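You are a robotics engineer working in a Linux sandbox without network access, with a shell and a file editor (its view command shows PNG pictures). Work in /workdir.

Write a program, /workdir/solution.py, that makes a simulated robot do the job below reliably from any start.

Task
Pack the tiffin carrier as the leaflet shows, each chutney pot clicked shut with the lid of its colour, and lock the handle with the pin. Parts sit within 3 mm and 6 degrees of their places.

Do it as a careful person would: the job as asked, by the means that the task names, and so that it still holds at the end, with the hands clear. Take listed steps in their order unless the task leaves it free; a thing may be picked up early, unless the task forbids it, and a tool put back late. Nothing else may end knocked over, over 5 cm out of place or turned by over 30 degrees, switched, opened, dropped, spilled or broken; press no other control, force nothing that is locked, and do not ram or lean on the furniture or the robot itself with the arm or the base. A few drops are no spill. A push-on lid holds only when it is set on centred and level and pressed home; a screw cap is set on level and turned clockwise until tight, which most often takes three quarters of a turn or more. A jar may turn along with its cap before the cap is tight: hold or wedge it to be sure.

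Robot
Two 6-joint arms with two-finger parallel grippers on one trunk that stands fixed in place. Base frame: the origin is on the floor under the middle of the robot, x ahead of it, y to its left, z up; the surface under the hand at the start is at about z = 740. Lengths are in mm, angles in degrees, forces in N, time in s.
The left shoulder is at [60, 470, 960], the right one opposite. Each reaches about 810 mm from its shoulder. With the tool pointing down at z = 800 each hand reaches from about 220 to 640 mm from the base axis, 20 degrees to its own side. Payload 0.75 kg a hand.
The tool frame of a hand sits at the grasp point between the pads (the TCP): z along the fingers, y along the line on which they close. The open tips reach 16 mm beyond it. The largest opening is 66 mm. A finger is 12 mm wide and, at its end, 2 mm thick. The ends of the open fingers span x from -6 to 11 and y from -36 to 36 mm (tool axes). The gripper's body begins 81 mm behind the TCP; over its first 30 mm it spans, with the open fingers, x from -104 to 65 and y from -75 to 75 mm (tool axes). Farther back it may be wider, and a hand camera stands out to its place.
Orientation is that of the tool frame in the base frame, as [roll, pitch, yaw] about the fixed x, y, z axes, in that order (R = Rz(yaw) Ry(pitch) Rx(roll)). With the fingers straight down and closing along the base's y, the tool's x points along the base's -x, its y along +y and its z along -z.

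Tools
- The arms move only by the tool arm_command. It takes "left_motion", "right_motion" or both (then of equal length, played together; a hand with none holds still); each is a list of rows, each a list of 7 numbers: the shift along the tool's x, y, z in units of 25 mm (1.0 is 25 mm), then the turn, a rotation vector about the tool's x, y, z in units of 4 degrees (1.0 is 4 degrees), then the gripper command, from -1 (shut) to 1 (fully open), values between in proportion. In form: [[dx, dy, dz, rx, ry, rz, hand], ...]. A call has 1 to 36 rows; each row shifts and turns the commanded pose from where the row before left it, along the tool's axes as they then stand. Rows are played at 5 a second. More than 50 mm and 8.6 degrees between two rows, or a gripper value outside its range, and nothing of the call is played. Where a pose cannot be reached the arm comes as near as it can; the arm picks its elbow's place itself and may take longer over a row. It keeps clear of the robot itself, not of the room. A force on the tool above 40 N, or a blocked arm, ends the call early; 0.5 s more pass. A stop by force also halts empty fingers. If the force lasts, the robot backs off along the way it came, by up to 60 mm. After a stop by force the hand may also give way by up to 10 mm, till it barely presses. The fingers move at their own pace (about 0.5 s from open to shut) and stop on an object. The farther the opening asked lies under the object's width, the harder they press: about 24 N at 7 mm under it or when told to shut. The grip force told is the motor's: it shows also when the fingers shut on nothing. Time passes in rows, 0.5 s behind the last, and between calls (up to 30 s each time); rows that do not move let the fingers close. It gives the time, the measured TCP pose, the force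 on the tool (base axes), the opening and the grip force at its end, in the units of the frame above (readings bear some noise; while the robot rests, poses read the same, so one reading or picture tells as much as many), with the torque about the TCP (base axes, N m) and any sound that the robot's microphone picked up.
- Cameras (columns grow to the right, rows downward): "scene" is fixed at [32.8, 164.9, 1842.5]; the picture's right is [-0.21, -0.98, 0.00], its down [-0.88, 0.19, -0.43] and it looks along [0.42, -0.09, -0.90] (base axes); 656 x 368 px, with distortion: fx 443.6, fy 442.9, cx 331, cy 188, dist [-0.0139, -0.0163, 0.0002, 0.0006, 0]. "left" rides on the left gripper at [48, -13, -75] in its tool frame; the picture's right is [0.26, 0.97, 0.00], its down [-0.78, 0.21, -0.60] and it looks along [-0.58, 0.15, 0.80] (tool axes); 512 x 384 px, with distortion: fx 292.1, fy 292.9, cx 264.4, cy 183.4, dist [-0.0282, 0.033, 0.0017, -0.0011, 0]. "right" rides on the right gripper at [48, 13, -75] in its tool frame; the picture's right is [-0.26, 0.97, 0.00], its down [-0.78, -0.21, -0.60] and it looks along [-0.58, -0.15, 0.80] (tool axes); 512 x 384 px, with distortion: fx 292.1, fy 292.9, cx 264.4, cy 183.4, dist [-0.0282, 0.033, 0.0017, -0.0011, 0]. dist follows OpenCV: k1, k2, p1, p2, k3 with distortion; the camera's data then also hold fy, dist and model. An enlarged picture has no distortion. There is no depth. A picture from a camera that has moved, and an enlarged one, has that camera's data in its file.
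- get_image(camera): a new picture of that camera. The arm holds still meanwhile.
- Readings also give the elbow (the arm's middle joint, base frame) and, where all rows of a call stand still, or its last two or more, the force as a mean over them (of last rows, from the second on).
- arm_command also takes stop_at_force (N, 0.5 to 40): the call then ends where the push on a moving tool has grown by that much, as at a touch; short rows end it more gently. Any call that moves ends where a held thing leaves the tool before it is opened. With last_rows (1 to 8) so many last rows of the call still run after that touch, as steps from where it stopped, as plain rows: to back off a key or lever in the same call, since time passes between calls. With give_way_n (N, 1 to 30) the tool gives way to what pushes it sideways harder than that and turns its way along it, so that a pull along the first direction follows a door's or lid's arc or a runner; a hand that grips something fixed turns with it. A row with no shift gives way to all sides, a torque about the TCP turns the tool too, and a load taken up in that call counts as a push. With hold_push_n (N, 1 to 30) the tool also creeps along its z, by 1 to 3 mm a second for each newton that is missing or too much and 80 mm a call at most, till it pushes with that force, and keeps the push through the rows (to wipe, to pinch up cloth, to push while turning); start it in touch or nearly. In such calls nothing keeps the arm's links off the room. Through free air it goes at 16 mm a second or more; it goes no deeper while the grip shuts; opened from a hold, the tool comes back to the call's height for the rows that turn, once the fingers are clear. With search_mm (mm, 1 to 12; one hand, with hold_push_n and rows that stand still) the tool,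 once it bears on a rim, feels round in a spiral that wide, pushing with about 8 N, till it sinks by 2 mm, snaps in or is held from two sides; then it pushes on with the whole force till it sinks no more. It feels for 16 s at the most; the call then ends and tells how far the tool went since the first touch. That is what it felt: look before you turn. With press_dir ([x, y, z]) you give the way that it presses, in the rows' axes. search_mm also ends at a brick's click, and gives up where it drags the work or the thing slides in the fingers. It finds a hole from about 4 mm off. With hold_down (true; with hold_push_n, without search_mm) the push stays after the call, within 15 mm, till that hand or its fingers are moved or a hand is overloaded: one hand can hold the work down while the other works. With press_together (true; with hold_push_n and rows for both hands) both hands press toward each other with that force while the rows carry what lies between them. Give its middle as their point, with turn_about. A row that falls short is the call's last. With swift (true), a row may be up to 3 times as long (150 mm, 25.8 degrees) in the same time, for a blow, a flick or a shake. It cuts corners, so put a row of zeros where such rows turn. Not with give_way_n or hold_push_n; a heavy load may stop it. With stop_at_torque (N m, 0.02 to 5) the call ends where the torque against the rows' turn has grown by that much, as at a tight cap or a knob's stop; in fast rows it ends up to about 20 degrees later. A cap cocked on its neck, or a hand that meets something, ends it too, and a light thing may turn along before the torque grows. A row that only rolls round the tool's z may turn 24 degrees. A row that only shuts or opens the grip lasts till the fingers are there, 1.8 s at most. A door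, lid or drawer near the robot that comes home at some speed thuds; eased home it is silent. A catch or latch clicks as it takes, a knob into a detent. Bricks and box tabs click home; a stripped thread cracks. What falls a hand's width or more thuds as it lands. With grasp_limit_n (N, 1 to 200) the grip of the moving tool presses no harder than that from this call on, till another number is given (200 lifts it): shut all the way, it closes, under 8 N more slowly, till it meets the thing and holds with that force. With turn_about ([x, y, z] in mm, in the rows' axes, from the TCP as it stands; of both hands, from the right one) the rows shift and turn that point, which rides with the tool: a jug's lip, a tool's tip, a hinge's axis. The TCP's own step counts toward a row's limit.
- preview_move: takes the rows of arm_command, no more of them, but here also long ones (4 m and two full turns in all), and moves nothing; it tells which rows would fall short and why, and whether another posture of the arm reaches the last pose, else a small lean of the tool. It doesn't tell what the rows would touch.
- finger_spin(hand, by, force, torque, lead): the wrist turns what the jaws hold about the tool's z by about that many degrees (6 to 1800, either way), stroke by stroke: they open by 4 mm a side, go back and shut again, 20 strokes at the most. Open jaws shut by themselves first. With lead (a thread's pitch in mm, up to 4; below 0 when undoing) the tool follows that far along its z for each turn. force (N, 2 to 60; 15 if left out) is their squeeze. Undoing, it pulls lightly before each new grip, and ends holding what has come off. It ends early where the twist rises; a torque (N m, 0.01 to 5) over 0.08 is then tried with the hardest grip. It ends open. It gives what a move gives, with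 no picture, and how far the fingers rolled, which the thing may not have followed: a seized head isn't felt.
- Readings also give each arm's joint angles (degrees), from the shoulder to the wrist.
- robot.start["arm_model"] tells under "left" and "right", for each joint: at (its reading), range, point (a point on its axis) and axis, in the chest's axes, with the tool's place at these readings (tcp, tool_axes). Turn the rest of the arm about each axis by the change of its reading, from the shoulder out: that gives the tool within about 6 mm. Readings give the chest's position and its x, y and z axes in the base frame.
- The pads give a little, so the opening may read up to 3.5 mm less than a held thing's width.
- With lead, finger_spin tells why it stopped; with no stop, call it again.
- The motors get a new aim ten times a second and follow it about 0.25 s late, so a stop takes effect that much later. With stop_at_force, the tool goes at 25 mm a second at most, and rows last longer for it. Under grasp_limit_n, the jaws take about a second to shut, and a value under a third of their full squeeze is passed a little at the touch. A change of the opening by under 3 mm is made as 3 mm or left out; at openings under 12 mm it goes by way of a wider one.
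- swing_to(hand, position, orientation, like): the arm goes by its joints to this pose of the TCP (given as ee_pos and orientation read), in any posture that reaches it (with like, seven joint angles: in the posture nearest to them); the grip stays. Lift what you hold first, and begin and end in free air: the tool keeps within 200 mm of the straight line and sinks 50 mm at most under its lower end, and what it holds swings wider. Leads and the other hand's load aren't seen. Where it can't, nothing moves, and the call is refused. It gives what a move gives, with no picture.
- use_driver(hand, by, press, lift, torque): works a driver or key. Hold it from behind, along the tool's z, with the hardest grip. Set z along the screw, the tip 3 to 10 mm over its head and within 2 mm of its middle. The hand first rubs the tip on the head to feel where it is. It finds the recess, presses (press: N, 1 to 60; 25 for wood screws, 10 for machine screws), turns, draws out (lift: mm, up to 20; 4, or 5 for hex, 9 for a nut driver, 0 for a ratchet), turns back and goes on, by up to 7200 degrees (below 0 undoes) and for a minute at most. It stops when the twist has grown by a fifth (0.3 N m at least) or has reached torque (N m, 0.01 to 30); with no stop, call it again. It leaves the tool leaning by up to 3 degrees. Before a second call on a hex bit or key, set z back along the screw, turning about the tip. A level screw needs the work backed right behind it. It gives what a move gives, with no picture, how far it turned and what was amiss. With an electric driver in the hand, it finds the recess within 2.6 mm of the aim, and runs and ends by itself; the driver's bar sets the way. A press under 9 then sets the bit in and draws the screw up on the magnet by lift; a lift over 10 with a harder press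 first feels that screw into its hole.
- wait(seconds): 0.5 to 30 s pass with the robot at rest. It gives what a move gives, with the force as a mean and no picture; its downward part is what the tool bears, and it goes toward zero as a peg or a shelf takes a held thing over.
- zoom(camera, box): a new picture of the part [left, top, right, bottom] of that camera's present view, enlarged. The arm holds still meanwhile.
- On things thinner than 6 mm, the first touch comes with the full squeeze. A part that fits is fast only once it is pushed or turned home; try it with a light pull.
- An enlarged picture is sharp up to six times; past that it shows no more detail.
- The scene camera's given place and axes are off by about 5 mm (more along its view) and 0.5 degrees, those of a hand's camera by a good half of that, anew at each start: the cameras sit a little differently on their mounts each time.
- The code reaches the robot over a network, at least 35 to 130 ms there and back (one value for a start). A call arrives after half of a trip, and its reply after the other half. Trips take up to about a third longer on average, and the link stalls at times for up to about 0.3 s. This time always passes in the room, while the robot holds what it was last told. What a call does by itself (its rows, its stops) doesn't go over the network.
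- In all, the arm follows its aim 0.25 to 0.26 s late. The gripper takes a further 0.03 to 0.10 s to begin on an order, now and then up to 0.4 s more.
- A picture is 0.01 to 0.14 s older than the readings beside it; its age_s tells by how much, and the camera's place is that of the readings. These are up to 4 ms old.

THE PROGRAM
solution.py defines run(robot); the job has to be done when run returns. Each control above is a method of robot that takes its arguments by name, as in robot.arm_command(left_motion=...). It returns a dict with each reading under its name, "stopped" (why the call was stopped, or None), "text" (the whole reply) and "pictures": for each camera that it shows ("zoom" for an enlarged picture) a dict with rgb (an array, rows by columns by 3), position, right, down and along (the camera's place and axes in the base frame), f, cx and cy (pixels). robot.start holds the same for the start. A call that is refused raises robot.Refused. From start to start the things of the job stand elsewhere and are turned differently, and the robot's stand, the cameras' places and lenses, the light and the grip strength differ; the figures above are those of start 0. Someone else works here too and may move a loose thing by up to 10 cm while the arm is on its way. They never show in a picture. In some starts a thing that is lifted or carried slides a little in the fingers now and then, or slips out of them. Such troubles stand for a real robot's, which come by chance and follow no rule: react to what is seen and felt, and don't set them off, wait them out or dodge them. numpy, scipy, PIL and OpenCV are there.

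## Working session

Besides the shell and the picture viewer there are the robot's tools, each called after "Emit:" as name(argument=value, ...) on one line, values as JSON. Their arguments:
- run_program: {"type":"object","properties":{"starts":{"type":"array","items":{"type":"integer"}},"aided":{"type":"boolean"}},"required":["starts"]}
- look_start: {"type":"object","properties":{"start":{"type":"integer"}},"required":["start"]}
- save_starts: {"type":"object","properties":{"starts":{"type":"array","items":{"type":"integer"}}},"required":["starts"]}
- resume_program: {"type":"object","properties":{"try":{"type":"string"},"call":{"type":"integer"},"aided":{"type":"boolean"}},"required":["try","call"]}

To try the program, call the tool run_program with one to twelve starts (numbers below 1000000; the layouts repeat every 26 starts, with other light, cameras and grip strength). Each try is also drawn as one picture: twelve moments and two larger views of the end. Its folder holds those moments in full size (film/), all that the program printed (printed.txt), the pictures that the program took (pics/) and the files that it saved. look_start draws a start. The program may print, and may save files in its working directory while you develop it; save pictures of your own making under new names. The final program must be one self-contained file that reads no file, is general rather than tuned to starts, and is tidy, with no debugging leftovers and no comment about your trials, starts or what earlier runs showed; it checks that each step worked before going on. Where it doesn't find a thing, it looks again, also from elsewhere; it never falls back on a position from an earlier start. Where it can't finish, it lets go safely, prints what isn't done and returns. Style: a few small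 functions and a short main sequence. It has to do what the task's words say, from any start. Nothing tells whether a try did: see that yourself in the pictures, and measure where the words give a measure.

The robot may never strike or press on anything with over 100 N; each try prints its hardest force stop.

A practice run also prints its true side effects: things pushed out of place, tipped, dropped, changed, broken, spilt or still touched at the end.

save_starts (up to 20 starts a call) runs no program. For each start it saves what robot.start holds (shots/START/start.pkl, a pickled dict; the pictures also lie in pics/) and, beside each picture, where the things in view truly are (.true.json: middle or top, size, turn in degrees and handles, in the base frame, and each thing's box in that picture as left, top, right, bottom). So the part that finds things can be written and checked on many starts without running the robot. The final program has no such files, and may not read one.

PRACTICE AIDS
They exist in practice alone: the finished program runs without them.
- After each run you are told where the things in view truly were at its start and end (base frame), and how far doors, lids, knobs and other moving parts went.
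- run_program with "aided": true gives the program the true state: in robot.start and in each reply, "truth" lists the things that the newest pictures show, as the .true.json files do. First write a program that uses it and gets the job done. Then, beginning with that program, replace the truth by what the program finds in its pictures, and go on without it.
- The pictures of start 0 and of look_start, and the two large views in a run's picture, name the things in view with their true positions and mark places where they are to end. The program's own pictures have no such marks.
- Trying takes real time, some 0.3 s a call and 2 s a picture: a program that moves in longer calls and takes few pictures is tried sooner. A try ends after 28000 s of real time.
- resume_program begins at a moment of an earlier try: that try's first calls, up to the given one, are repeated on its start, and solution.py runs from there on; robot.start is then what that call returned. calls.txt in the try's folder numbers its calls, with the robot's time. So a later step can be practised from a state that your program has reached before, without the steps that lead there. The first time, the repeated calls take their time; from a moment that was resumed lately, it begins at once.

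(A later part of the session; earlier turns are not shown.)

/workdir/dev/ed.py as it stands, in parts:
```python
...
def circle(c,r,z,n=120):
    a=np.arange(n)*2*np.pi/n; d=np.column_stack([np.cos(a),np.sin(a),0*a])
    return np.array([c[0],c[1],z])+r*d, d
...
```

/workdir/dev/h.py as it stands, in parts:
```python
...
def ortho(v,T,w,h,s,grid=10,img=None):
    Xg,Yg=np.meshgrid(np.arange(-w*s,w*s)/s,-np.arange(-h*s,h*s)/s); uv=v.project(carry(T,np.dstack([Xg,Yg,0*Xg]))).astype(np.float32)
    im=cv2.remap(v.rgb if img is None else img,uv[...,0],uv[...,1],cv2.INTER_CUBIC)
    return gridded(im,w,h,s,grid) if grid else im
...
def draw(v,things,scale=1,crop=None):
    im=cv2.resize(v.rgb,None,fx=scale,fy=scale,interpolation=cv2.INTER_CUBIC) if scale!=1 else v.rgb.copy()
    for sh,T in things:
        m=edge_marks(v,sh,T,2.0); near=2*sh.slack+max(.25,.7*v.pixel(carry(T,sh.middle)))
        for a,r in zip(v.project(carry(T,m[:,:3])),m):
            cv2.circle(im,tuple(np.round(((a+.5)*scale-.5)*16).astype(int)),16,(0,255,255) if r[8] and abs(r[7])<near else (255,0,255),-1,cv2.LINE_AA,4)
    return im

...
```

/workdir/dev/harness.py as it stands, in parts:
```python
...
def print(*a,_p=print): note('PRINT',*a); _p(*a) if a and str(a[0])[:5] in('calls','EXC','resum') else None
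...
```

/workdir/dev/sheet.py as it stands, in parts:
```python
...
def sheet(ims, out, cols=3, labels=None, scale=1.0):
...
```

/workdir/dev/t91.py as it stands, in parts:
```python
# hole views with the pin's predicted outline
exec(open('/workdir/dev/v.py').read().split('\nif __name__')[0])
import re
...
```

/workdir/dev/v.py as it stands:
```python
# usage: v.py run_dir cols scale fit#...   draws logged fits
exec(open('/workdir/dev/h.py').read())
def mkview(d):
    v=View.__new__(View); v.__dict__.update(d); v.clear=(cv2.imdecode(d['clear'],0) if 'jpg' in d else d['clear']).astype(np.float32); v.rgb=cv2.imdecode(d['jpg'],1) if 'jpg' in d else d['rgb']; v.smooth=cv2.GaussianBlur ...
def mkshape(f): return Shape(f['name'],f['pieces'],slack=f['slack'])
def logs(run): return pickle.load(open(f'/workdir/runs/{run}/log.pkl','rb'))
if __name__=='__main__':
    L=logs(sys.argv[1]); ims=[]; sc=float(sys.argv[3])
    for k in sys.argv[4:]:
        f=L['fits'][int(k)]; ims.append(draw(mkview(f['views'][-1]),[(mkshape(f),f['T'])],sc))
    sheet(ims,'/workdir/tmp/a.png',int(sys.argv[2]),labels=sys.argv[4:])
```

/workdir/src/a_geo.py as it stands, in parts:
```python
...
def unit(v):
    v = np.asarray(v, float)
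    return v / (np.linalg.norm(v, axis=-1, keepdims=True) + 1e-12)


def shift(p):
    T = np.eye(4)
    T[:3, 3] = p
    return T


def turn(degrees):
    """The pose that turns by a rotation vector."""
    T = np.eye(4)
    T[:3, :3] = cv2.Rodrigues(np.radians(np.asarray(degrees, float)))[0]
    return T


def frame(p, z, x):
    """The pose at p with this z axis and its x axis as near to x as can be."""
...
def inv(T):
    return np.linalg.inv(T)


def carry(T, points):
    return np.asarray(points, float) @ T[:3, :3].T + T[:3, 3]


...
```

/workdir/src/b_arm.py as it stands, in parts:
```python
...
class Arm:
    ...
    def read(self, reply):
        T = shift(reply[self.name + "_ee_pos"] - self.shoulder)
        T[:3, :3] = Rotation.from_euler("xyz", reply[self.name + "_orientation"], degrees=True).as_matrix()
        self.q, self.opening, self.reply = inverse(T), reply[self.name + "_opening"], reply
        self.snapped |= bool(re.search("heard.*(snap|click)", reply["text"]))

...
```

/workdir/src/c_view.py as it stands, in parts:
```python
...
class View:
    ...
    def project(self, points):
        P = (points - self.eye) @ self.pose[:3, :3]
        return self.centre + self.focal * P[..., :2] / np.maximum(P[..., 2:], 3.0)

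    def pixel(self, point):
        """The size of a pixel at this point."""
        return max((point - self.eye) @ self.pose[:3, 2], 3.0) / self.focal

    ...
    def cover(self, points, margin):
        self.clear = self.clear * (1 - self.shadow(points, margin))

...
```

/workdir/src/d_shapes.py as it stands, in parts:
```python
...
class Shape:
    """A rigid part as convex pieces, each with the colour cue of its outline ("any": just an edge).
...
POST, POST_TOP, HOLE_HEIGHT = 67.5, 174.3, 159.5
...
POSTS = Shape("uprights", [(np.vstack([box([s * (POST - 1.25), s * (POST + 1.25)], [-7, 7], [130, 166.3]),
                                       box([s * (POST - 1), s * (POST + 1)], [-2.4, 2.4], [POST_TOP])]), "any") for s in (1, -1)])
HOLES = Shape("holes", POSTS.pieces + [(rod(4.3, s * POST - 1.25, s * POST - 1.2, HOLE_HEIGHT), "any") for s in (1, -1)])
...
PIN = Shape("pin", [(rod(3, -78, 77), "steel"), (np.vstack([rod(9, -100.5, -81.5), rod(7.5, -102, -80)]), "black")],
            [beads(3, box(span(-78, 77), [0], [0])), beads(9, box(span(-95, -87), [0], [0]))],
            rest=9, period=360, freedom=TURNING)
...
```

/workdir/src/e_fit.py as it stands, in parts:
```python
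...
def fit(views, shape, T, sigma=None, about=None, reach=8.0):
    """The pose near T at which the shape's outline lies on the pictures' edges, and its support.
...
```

```bash
cd /workdir; for s in 130 137; do echo == $s; grep -E "SHOT|RESULT" runs/033_start$s/notes.txt | cut -d' ' -f3- | sed 's/  */ /g' | cut -c1-150; done
```

```text
== 130
0 168 tip [-88.1 -0.4 1.2] mid [-180.6 0.2 1.3] 
0 163 tip [-83.2 0.2 0.3] mid [-175.7 0.3 0.4] 
0 154 tip [-74.4 0.4 0.7] mid [-166.9 0.4 0.7] 
0 149 tip [-69.1 0.5 0.2] mid [-161.6 0.4 0.2] 
0 145 tip [-65.3 0.7 0.2] mid [-157.8 0.8 0. ] 
0 140 tip [-59.7 -0.1 0.7] mid [-152.2 -0. 0.6] 
0 131 tip [-52.2 -0.5 0.5] mid [-144.7 -0.2 0.6] 
0 90 tip [-9.5 -0.6 2.9] mid [-102. -0.6 2.7] 
0 50 tip [30.4 0.1 3.7] mid [-62.1 0. 3.3] 
0 21 tip [59.6 -0.3 1.9] mid [-32.9 0.1 1.3] 
0 15 tip [65.2 0.5 1.2] mid [-27.3 0.7 0.8] 
0 10 tip [70.9 -0.4 0.8] mid [-21.6 -0.3 0.4] 
0 5 tip [76. 0.7 1. ] mid [-16.5 0.7 0.6] 
0 5 -0.95
0 back tip [-88.9 0.8 0.2] mid [-181.4 0.7 -0.3] 
1 168 tip [-88. -0.5 1.9] mid [-180.5 -0.6 2.1] 
1 163 tip [-82.6 0.4 4.1] mid [-175.1 0.3 3.9] 
1 154hi tip [-74.4 -0.6 5.7] mid [-166.9 -0.4 5.4] 
1 154 tip [-74.1 1.4 -0.2] mid [-166.6 1.3 -0.2] 
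1 149 tip [-72.2 -2. -0.5] mid [-164.7 -1.5 -0.3] 
1 149 3.16
1 back tip [-88.9 3.1 -1.8] mid [-181.4 2.4 -1.6] 
2 168 tip [-88.4 1.3 0.1] mid [-180.9 1.5 0.1] 
2 163 tip [-82.9 0.7 3.9] mid [-175.4 0.5 4. ] 
2 154hi tip [-73.3 0. 6.7] mid [-165.8 -0.1 6.2] 
2 154 tip [-73.6 0.1 0.5] mid [-166.1 0.4 0.2] 
2 149 tip [-72.2 -2.1 -2.7] mid [-164.6 -1.5 -2.4] 
2 149 3.07
2 back tip [-90.2 0.5 -1.8] mid [-182.7 0.7 -1.7] 
== 137
0 168 tip [-88. 1.2 1.3] mid [-180.5 1.4 1. ] 
0 163 tip [-82.6 0.4 0.2] mid [-175.1 0.1 0.5] 
0 154 tip [-73.3 0.5 1.5] mid [-165.8 0.2 1.4] 
0 149 tip [-69.6 -1.2 -0.4] mid [-162.1 -0.8 -0.6] 
0 145 tip [-65. 0.3 0.1] mid [-157.5 0.4 -0.1] 
0 140 tip [-60.6 -1.1 -1. ] mid [-153.1 -0.8 -0.9] 
0 131 tip [-49.8 -0.2 -1.6] mid [-142.3 -0.4 -1.8] 
0 90 tip [-9.2 -0.6 0.8] mid [-101.7 -0.3 0.7] 
0 50 tip [30.4 0.5 2.5] mid [-62.1 -0. 2.6] 
0 21 tip [60.5 0.8 2.9] mid [-32. 0.4 2.4] 
0 15 tip [67.1 -0.5 1.3] mid [-25.4 -0.6 0.8] 
0 10 tip [71.9 0.9 2.9] mid [-20.6 0.3 2.5] 
0 5 tip [77.1 -0.1 2.2] mid [-15.4 -0.3 1.8] 
0 5 -2.07
0 back tip [-88.5 -0.9 1.2] mid [-181. -1. 1.] 
1 168 tip [-87.8 -0.5 -0.5] mid [-180.3 -0.7 -0.7] 
1 163 tip [-83. -1. 3.7] mid [-175.5 -0.9 3.9] 
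1 154hi tip [-72.6 0.7 5.4] mid [-165.1 0.3 5.1] 
1 154 tip [-74. -0.7 0.2] mid [-166.5 -0.8 0.3] 
1 149 tip [-67.8 0.6 -0.4] mid [-160.3 0.4 -0.4] 
1 145 tip [-65.1 -0.6 0.7] mid [-157.6 -0.6 0.6] 
1 140 tip [-60.2 -1.1 1.1] mid [-152.7 -0.8 0.8] 
1 131 tip [-51. -0.2 -1.7] mid [-143.5 -0. -1.8] 
1 90 tip [-10.7 0.1 2.9] mid [-103.2 -0.1 2.8] 
1 50 tip [29.7 1.5 2.4] mid [-62.8 0.8 2.6] 
1 21 tip [60.4 0.8 2.9] mid [-32.1 0.6 2.3] 
1 15 tip [64.5 1.4 3.3] mid [-28. 0.9 2.9] 
1 10 tip [70.6 1.3 2.9] mid [-21.9 0.9 2.3] 
1 5 tip [74.4 0.2 1.9] mid [-18.1 0.1 1.8] 
1 5 0.61
1 back tip [-89.4 -0.4 0.5] mid [-181.9 -0.7 0.2] 
2 168 tip [-87.7 -0.9 0.6] mid [-180.2 -1. 0.4] 
2 163 tip [-82.6 -0.1 3.2] mid [-175.1 -0.3 3.1] 
2 154hi tip [-78. -5.3 3.1] mid [-170.5 -4.9 3. ] 
2 154 tip [-73.8 -0.2 0.5] mid [-166.3 -0.3 0.5] 
2 149 tip [-69.9 -3.2 1.5] mid [-162.4 -2.6 1.1] 
2 145 tip [-67.1 -4.3 1.1] mid [-159.6 -3.3 0.6] 
2 140 tip [-61. -3.6 1.7] mid [-153.5 -2.8 1.1] 
2 131 tip [-53.5 -3.9 2.7] mid [-145.9 -3. 2.2] 
2 90 tip [-12.7 -5.2 3.7] mid [-105.2 -4.2 3.1] 
2 50 tip [24.4 -9.1 1.9] mid [-68.1 -6.9 1.2] 
2 50 5.54
2 back tip [-90.1 -2.1 1.1] mid [-182.6 -2.2 0.5] 
```

```bash
cd /workdir; for s in 133 135 136 138; do echo == $s; grep -E "RESULT|PRINT" runs/033_start$s/notes.txt | cut -d' ' -f2- | cut -c1-60| tr '\n' ';'; done; cd dev; cat > t92.py <<'EOF'
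exec(open('/workdir/dev/v.py').read().split('\nif __name__')[0])
ims=[];lab=[];C={}
for a in sys.argv[2:]:
    run,tag,k=a.split(':'); L=C.setdefault(run,None) or logs('033_start'+run); C[run]=L
    s=[s for s in L['shots'] if s['tag']==tag.replace('_',' ')][0]; v=mkview(s['views'][int(k)]); v.clear[:]=1
    im=draw(v,[(HOLES,s['C']),(PIN,s['pin'])],2); c=v.project(carry(s['C'],[-POST,0,HOLE_HEIGHT]))*2
    ims.append(cv2.getRectSubPix(im,(380,380),(float(c[0]),float(c[1])))); lab.append(a)
sheet(ims,'/workdir/tmp/a.png',int(sys.argv[1]),labels=lab)
EOF
python3 t92.py 5 130:0_168:0 130:0_154:0 130:0_149:0 130:0_168:1 130:1_168:1 130:1_154:1 130:1_154:0 130:1_149:0 130:2_168:1 130:2_154:1 130:2_168:0 130:2_154hi:0 130:2_154:0 130:2_149:0 137:0_154:0
```

```text
== 133
RESULT 0 50 3.21;PRINT EXC the pin's tip is not to be seen;== 135
RESULT 0 5 0.54;RESULT 1 5 -0.99;RESULT 2 145 6.81;== 136
RESULT 0 10 5.48;RESULT 1 5 -1.25;RESULT 2 5 0.86;== 138
RESULT 0 154 5.64;PRINT EXC pose, CLOSED.middle), 240);
```

View /workdir/tmp/a.png

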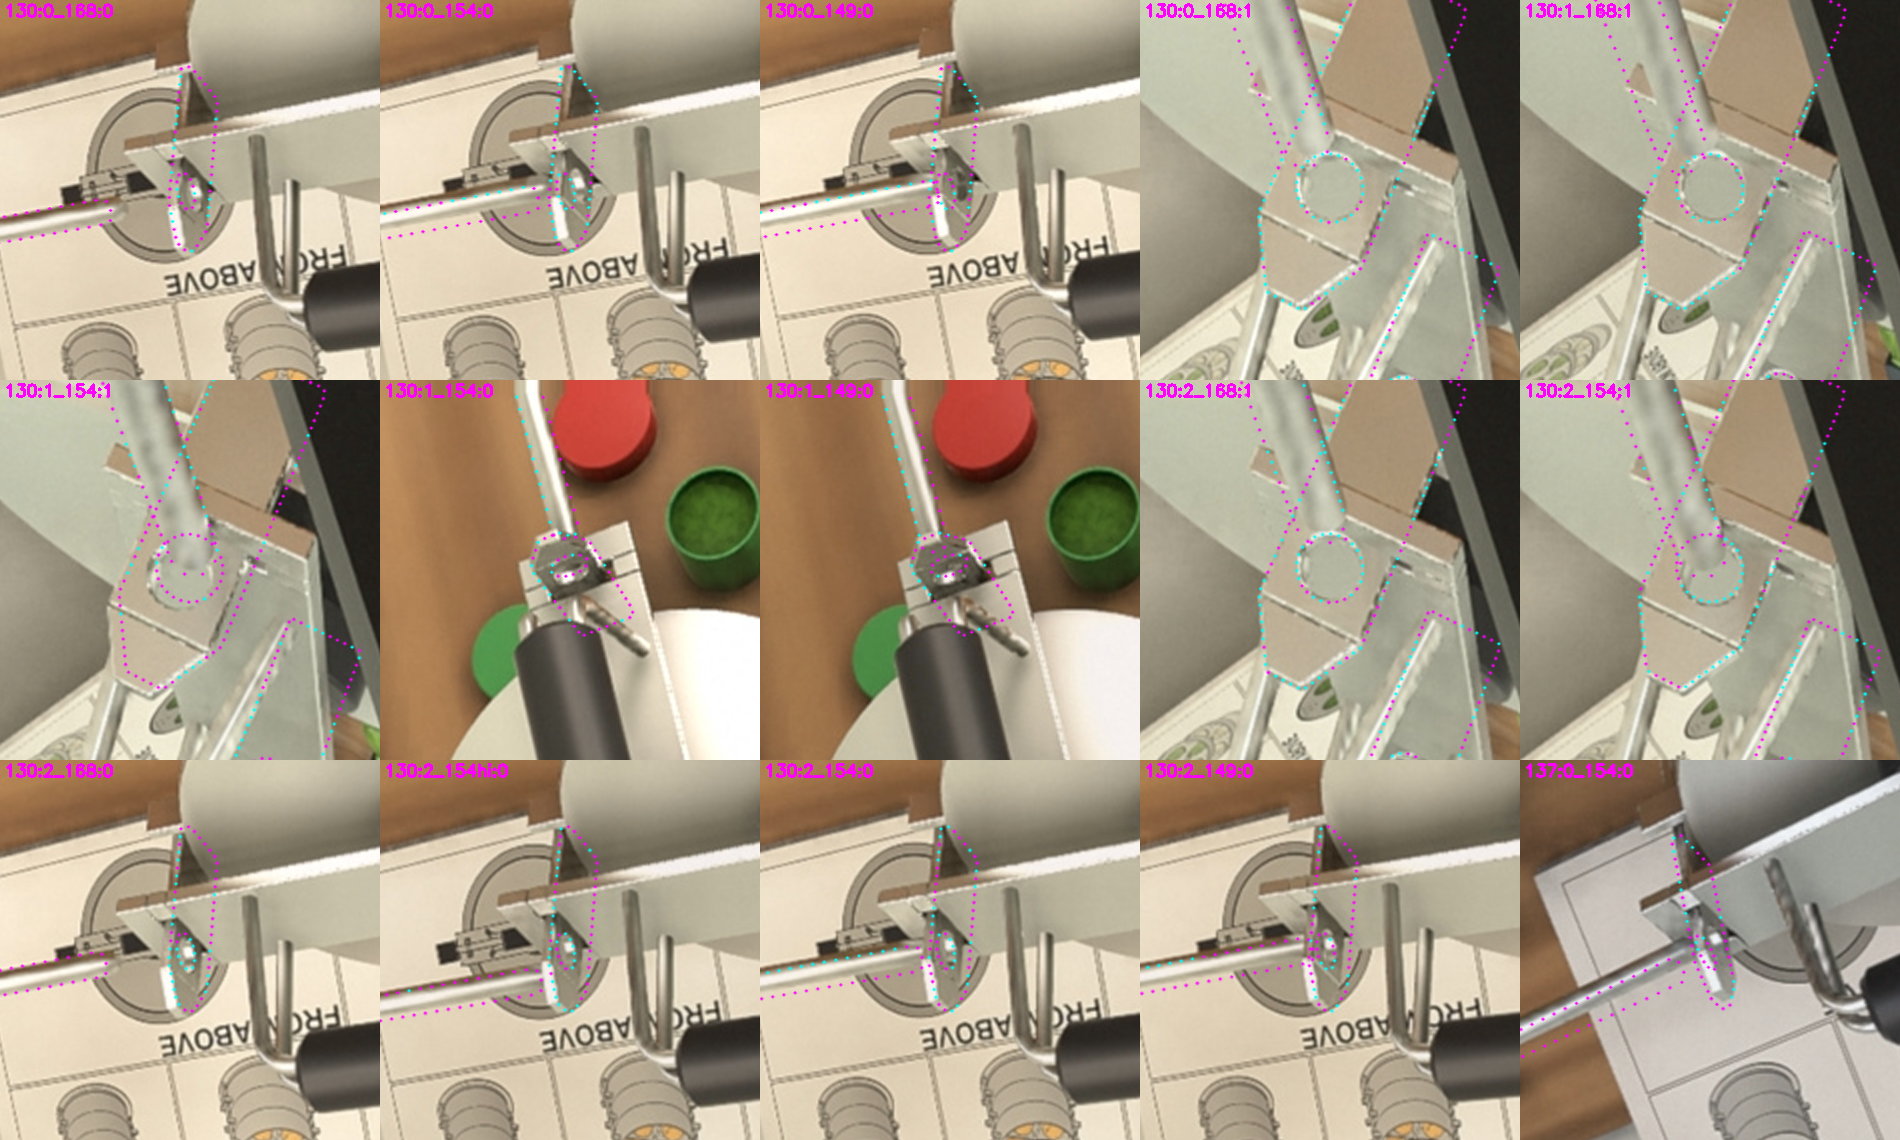

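```bash
cd /workdir/dev; grep -h -A14 '"tiffin pin"' ../shots/9/pics/*.true.json 2>/dev/null | tr -d '\n ' | cut -c1-250; echo; cat > t93.py <<'EOF'
exec(open('/workdir/dev/v.py').read().split('\nif __name__')[0])
ims=[];lab=[]
for run in (130,133,135,136,137,138):
    L=logs(f'033_start{run}')
    for s in L['shots']:
        if s['tag'] in('0 168','2 168'):
            v=mkview(s['views'][0]); v.clear[:]=1
            fits=[fit([v],POSTS,s['C']@shift([x,0,z]),[1,0,1,0,0,0],reach=2.2) for x in(-3,0,3) for z in(-3,0,3)]; C,sh=max(fits,key=lambda p:p[1])
            print(run,s['tag'],'posts shift',(inv(s['C'])@C)[:3,3],round(sh,2),'ray',unit(carry(inv(C),v.eye)-[-POST,0,HOLE_HEIGHT]))
            P=inv(s['C'])@s['pin']; tip=carry(P,[80,0,0])
            im=ortho(v,C@shift([-85,tip[1],HOLE_HEIGHT])@turn(X*90),24,16,8,grid=5)
            for x,r in((80,1.6),(77,3),(60,3)):
                for sg in(1,-1):
                    p=carry(P,[x,0,0]); cv2.circle(im,(int((p[0]+85+24)*8),int((16-(p[2]-HOLE_HEIGHT+sg*r))*8)),2,(255,0,255),-1)
            ims.append(im); lab.append(f"{run} {s['tag']}")
sheet(ims,'/workdir/tmp/a.png',4,labels=lab)
EOF
python3 t93.py
```

```text
130 0 168 posts shift [-0.51  0.    2.87] 0.7 ray [0.45 0.74 0.5 ]
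130 2 168 posts shift [-2.19  0.    2.8 ] 0.73 ray [0.45 0.74 0.5 ]
133 0 168 posts shift [-0.59  0.    0.19] 0.67 ray [0.35 0.74 0.57]
135 0 168 posts shift [-0.05  0.    2.14] 0.7 ray [0.47 0.74 0.49]
135 2 168 posts shift [-0.99  0.    3.04] 0.67 ray [0.47 0.74 0.49]
136 0 168 posts shift [-0.57  0.    0.29] 0.66 ray [0.33 0.74 0.58]
136 2 168 posts shift [ 0.55  0.   -0.3 ] 0.57 ray [0.34 0.74 0.58]
137 0 168 posts shift [0.48 0.   0.27] 0.66 ray [0.32 0.74 0.59]
137 2 168 posts shift [0.49 0.   0.13] 0.65 ray [0.32 0.74 0.59]
138 0 168 posts shift [ 2.93  0.   -3.12] 0.69 ray [-0.09  0.8   0.59]
```

View /workdir/tmp/a.png

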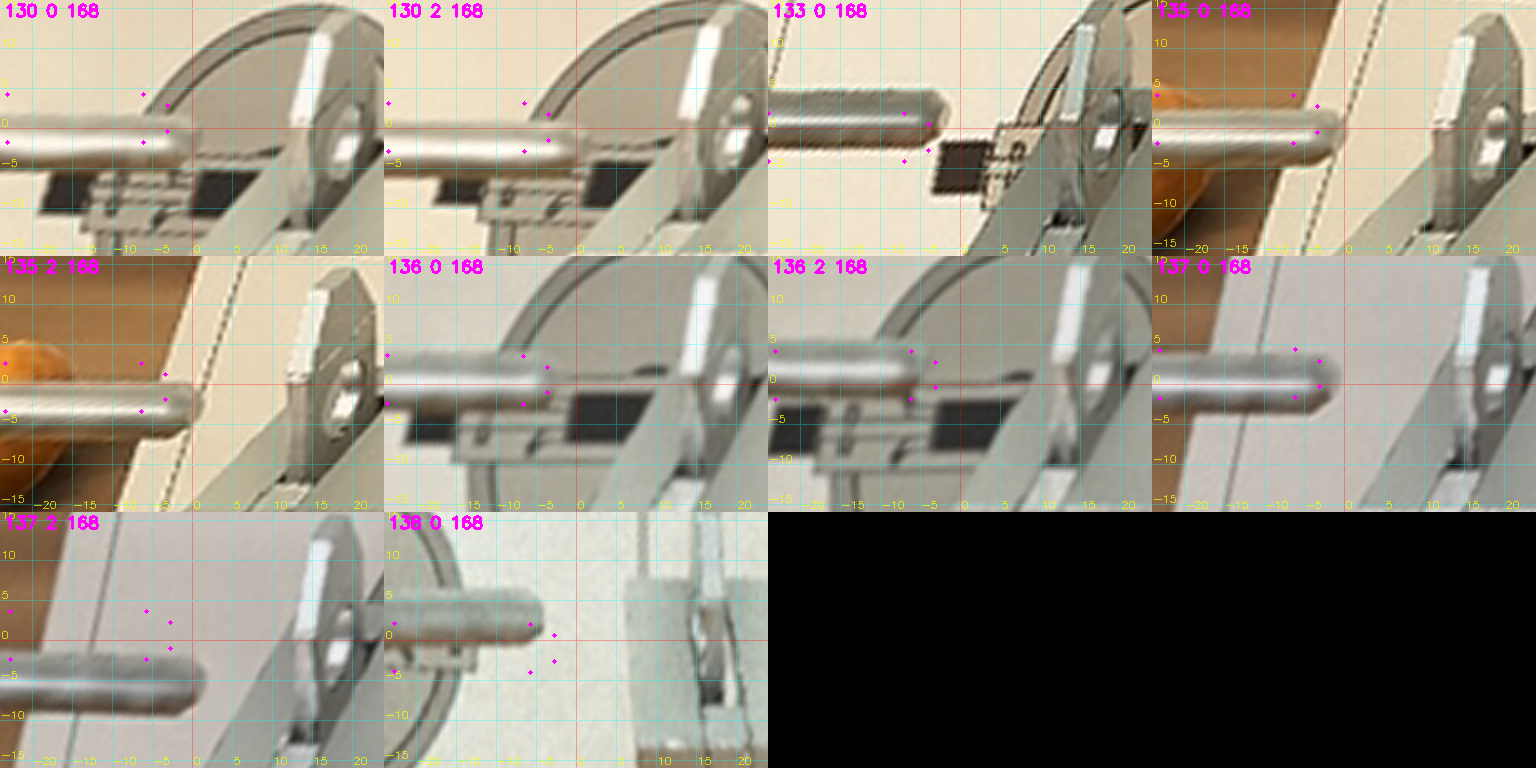

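```bash
cd /workdir/dev; cat > t94.py <<'EOF'
exec(open('/workdir/dev/v.py').read().split('\nif __name__')[0])
rows=[];lab=[]
for run,k in ((130,0),(130,2),(137,0),(135,0),(135,2),(136,0),(133,0),(138,0)):
    L=logs(f'033_start{run}')
    S=[s for s in L['shots'] if s['tag'].split()[0]==str(k)]
    S=[s for s in S if s['tag'].split()[1] in ('168','163','154hi','154','149','145','131','21','back')][:9]
    for s in S+[None]*(9-len(S)):
        if s is None: rows.append(np.zeros((168,168,3),np.uint8)); lab.append(''); continue
        v=mkview(s['views'][0]); P=s['pin']; F=frame(carry(P,[75 if s['tag'][2:] not in('131','21','145','149') else 0 if s['tag'][2:]=='21' else 55,0,0]),v.eye-P[:3,3]-P[:3,0]*((v.eye-P[:3,3])@P[:3,0]),P[:3,0])
        if F[2,1]<0: F=F@turn(X*180)
        im=ortho(v,F,12,12,7,grid=3); rows.append(im); lab.append(f"{run} {s['tag']}")
sheet(rows,'/workdir/tmp/a.png',9,labels=lab)
EOF
python3 t94.py
```

```text
(no output)
```

View /workdir/tmp/a.png

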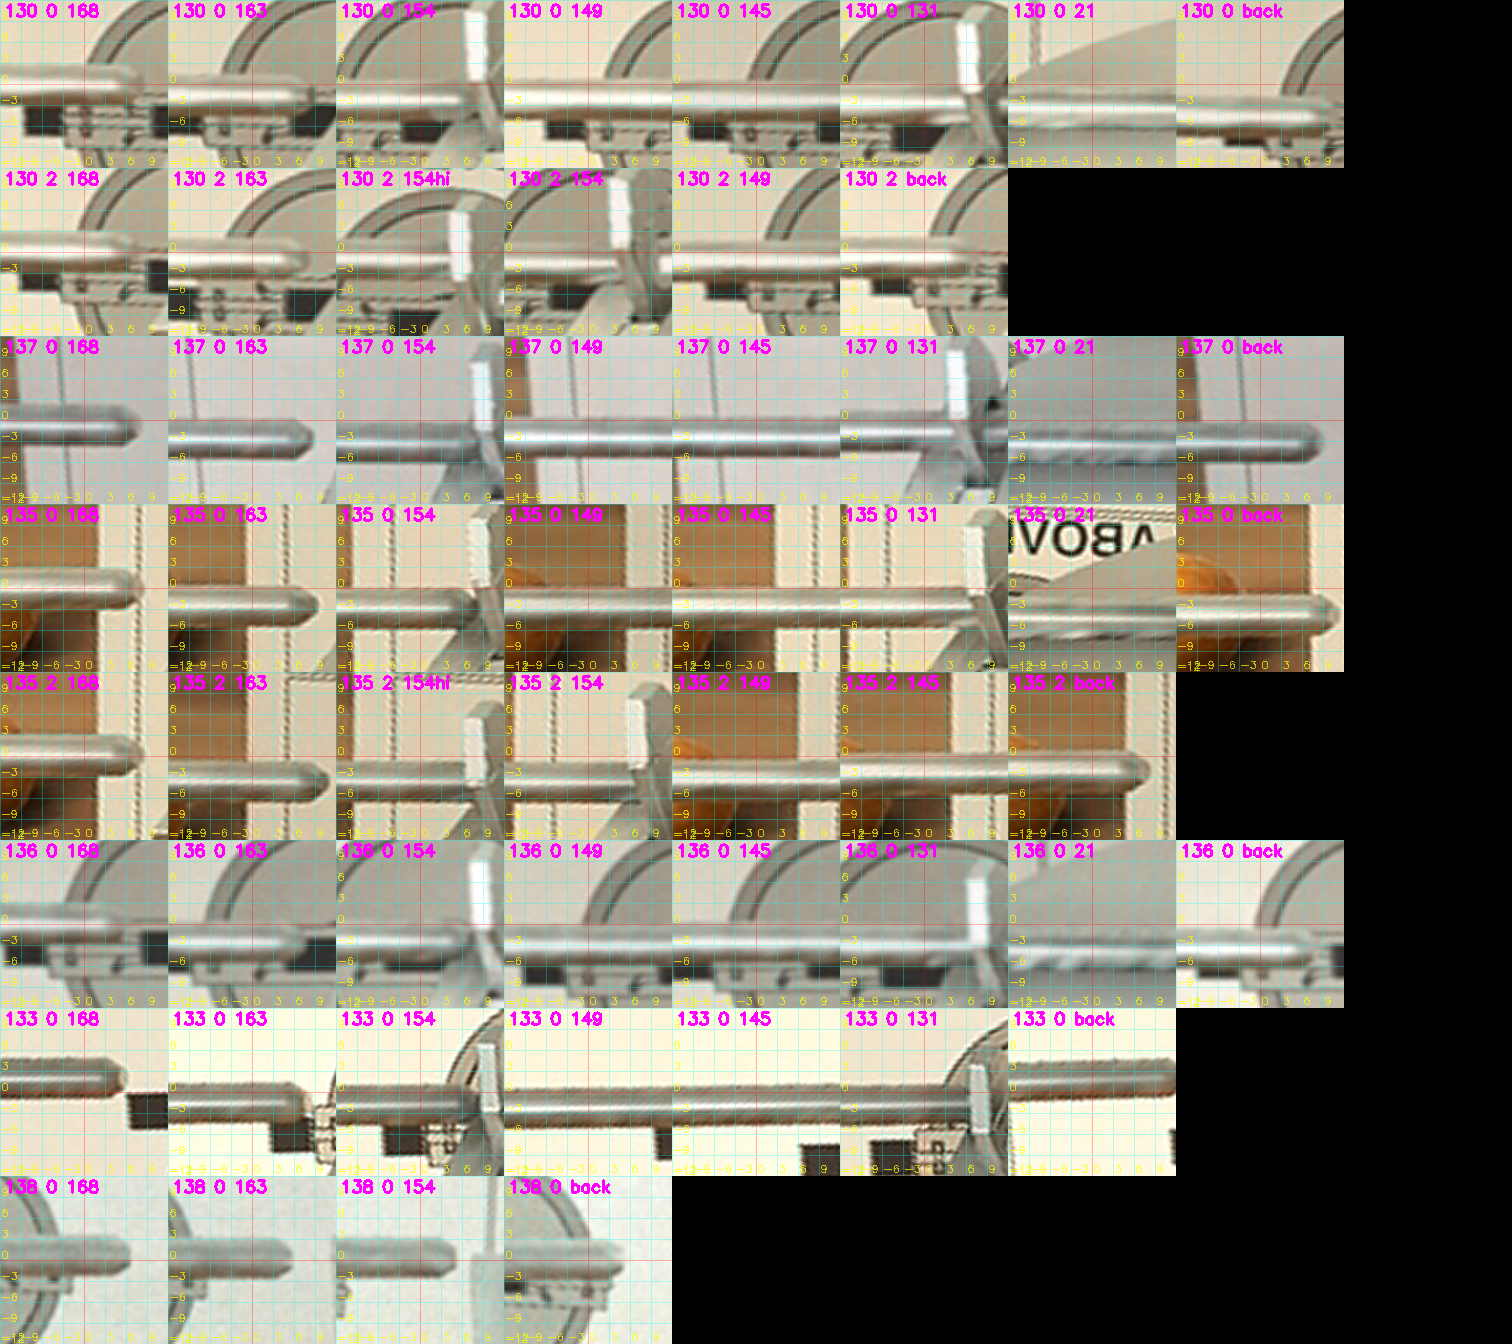

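```bash
cd /workdir/dev; cat > t95.py <<'EOF'
exec(open('/workdir/dev/v.py').read().split('\nif __name__')[0])
np.set_printoptions(precision=2)
NEAR=Shape('near',[HOLES.pieces[1],HOLES.pieces[3]])
for run in (130,133,135,136,137):
    L=logs(f'033_start{run}')
    for k in '012':
        S=[s for s in L['shots'] if s['tag'].split()[0]==k and s['tag'].split()[1] in('168','163','154')]
        for s in S:
            a,b=mkview(S[0]['views'][0]),mkview(s['views'][0]); d=cv2.phaseCorrelate(a.smooth[...,1],b.smooth[...,1])[0]
            t=f"{run} {s['tag']} obs px {np.array(d)} mm/px {b.pixel(carry(s['C'],[0,0,160])):.2f}"
            if len(s['views'])>1:
                v=mkview(s['views'][1]); v.cover(carry(s['pin'],PIN.corners),1.0)
                C,sh=max((fit([v],NEAR,s['C']@shift([0,y,z]),[0,1.5,1.5,0,0,0],reach=2.2) for y in(-2,0,2) for z in (-2,0,2)),key=lambda p:p[1])
                t+=f" own: hole {(inv(s['C'])@C)[1:3,3]} {sh:.2f} q {v.q}"
            print(t)
EOF
python3 t95.py
```

```text
130 0 168 obs px [-0.  0.] mm/px 0.43 own: hole [-0.53 -0.67] 0.73 q [ 38.38  21.25  98.57 -22.27  24.94 -37.31]
130 0 163 obs px [ 0.57 -1.99] mm/px 0.43 own: hole [-0.1   0.88] 0.73 q [ 38.75  21.8   97.77 -22.05  25.13 -37.43]
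130 0 154 obs px [ 1.16 -4.14] mm/px 0.43
130 1 168 obs px [-0.  0.] mm/px 0.44 own: hole [ 0.42 -0.28] 0.82 q [ 38.    21.6   98.27 -20.58  24.4  -39.64]
130 1 163 obs px [-0.39  1.06] mm/px 0.44 own: hole [-0.59  1.57] 0.84 q [ 38.52  21.81  97.37 -20.59  24.85 -39.23]
130 1 154 obs px [1.18 2.27] mm/px 0.44 own: hole [-0.85  1.15] 0.77 q [ 39.42  23.07  96.02 -21.17  25.53 -37.85]
130 2 168 obs px [0. 0.] mm/px 0.43 own: hole [0.04 0.27] 0.76 q [ 38.29  21.39  98.56 -21.6   24.65 -38.01]
130 2 163 obs px [ 0.1  -1.32] mm/px 0.43 own: hole [0.38 0.95] 0.82 q [ 38.69  21.67  97.23 -21.1   25.58 -38.4 ]
130 2 154 obs px [ 0.34 -3.44] mm/px 0.43 own: hole [0.23 0.44] 0.78 q [ 39.64  23.01  95.93 -22.12  25.81 -36.31]
133 0 168 obs px [-0.  0.] mm/px 0.43 own: hole [1.75 1.32] 0.82 q [ 48.7   27.32  97.43 -72.47  25.14  11.04]
133 0 163 obs px [ 0.73 -6.24] mm/px 0.43 own: hole [1.06 0.95] 0.92 q [ 49.28  27.81  96.28 -70.92  25.87   9.8 ]
133 0 154 obs px [ 0.81 -7.28] mm/px 0.43
135 0 168 obs px [0. 0.] mm/px 0.43 own: hole [ 0.08 -0.17] 0.57 q [ 43.91  21.59  98.72 -31.52  27.65 -19.94]
135 0 163 obs px [-0.09 -4.52] mm/px 0.43 own: hole [-1.35  0.03] 0.62 q [ 44.27  21.99  98.05 -30.83  27.82 -20.81]
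135 0 154 obs px [-0.03 -5.57] mm/px 0.43
135 1 168 obs px [-0. -0.] mm/px 0.44 own: hole [0.03 0.2 ] 0.75 q [ 43.83  21.61  98.99 -31.09  26.92 -20.55]
135 1 163 obs px [4.12 1.24] mm/px 0.44 own: hole [-0.7   0.39] 0.73 q [ 44.2   21.75  97.83 -30.34  27.92 -21.24]
135 1 154 obs px [5.24 2.  ] mm/px 0.44 own: hole [-0.24  0.92] 0.66 q [ 45.06  23.17  96.36 -31.1   28.31 -19.77]
135 2 168 obs px [-0.  0.] mm/px 0.43 own: hole [0.9  0.38] 0.68 q [ 43.59  21.58  99.19 -30.56  26.31 -21.23]
135 2 163 obs px [ 1.27 -6.59] mm/px 0.43 own: hole [0.36 0.76] 0.68 q [ 44.07  21.85  97.62 -29.74  27.52 -22.03]
135 2 154 obs px [ 1.53 -7.45] mm/px 0.43 own: hole [0.37 0.6 ] 0.67 q [ 44.77  23.32  96.22 -30.54  27.58 -20.64]
136 0 168 obs px [-0. -0.] mm/px 0.44 own: hole [-0.07  0.13] 0.79 q [ 44.6   21.75 100.19 -38.32  25.16 -20.74]
136 0 163 obs px [2.53 1.52] mm/px 0.44 own: hole [-0.14 -0.57] 0.73 q [ 44.97  22.2   99.31 -37.3   25.56 -21.81]
136 0 154 obs px [1.49 2.32] mm/px 0.44
136 1 168 obs px [0. 0.] mm/px 0.44 own: hole [0.25 0.34] 0.65 q [ 43.4   22.22  99.42 -33.78  23.92 -26.84]
136 1 163 obs px [0.99 0.45] mm/px 0.44 own: hole [0.41 0.91] 0.76 q [ 43.61  22.45  98.49 -33.37  24.28 -27.52]
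136 1 154 obs px [0.35 0.12] mm/px 0.44 own: hole [0.11 1.21] 0.86 q [ 44.39  23.79  97.   -33.62  24.82 -26.45]
136 2 168 obs px [0. 0.] mm/px 0.43 own: hole [-0.21 -0.65] 0.72 q [ 43.44  22.23  99.22 -34.8   24.46 -25.72]
136 2 163 obs px [ 0.73 -1.62] mm/px 0.43 own: hole [-0.39 -0.07] 0.80 q [ 43.74  22.55  98.05 -32.99  25.   -27.45]
136 2 154 obs px [-3.27  1.49] mm/px 0.43 own: hole [0.24 0.82] 0.78 q [ 44.72  23.88  96.5  -34.27  25.86 -25.71]
137 0 168 obs px [0. 0.] mm/px 0.44 own: hole [0.56 0.66] 0.85 q [ 38.42  21.99  93.86  -2.71  35.36 -55.32]
137 0 163 obs px [1.71 1.16] mm/px 0.44 own: hole [ 0.18 -0.02] 0.76 q [ 38.83  22.78  92.55  -3.02  35.98 -55.08]
137 0 154 obs px [-0.51 -4.  ] mm/px 0.44
137 1 168 obs px [-0. -0.] mm/px 0.44 own: hole [-0.18 -0.02] 0.73 q [ 38.01  22.43  93.51  -1.65  34.91 -56.51]
137 1 163 obs px [ 0.98 -0.04] mm/px 0.44 own: hole [ 0.19 -0.48] 0.90 q [ 38.67  22.5   92.34  -2.71  36.11 -55.13]
137 1 154 obs px [ 3.11 -0.04] mm/px 0.44 own: hole [0.36 0.47] 0.76 q [ 39.51  23.77  91.    -3.09  36.24 -54.14]
137 2 168 obs px [ 0. -0.] mm/px 0.44 own: hole [0.17 0.1 ] 0.80 q [ 37.87  22.35  93.47  -1.64  34.86 -56.72]
137 2 163 obs px [-0.41 -0.04] mm/px 0.44 own: hole [0.6  0.33] 0.90 q [ 38.46  22.56  92.5   -1.92  35.72 -56.08]
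137 2 154 obs px [-0.41 -0.12] mm/px 0.44 own: hole [ 0.05 -0.39] 0.75 q [ 39.35  23.79  90.94  -2.56  36.37 -54.75]
```

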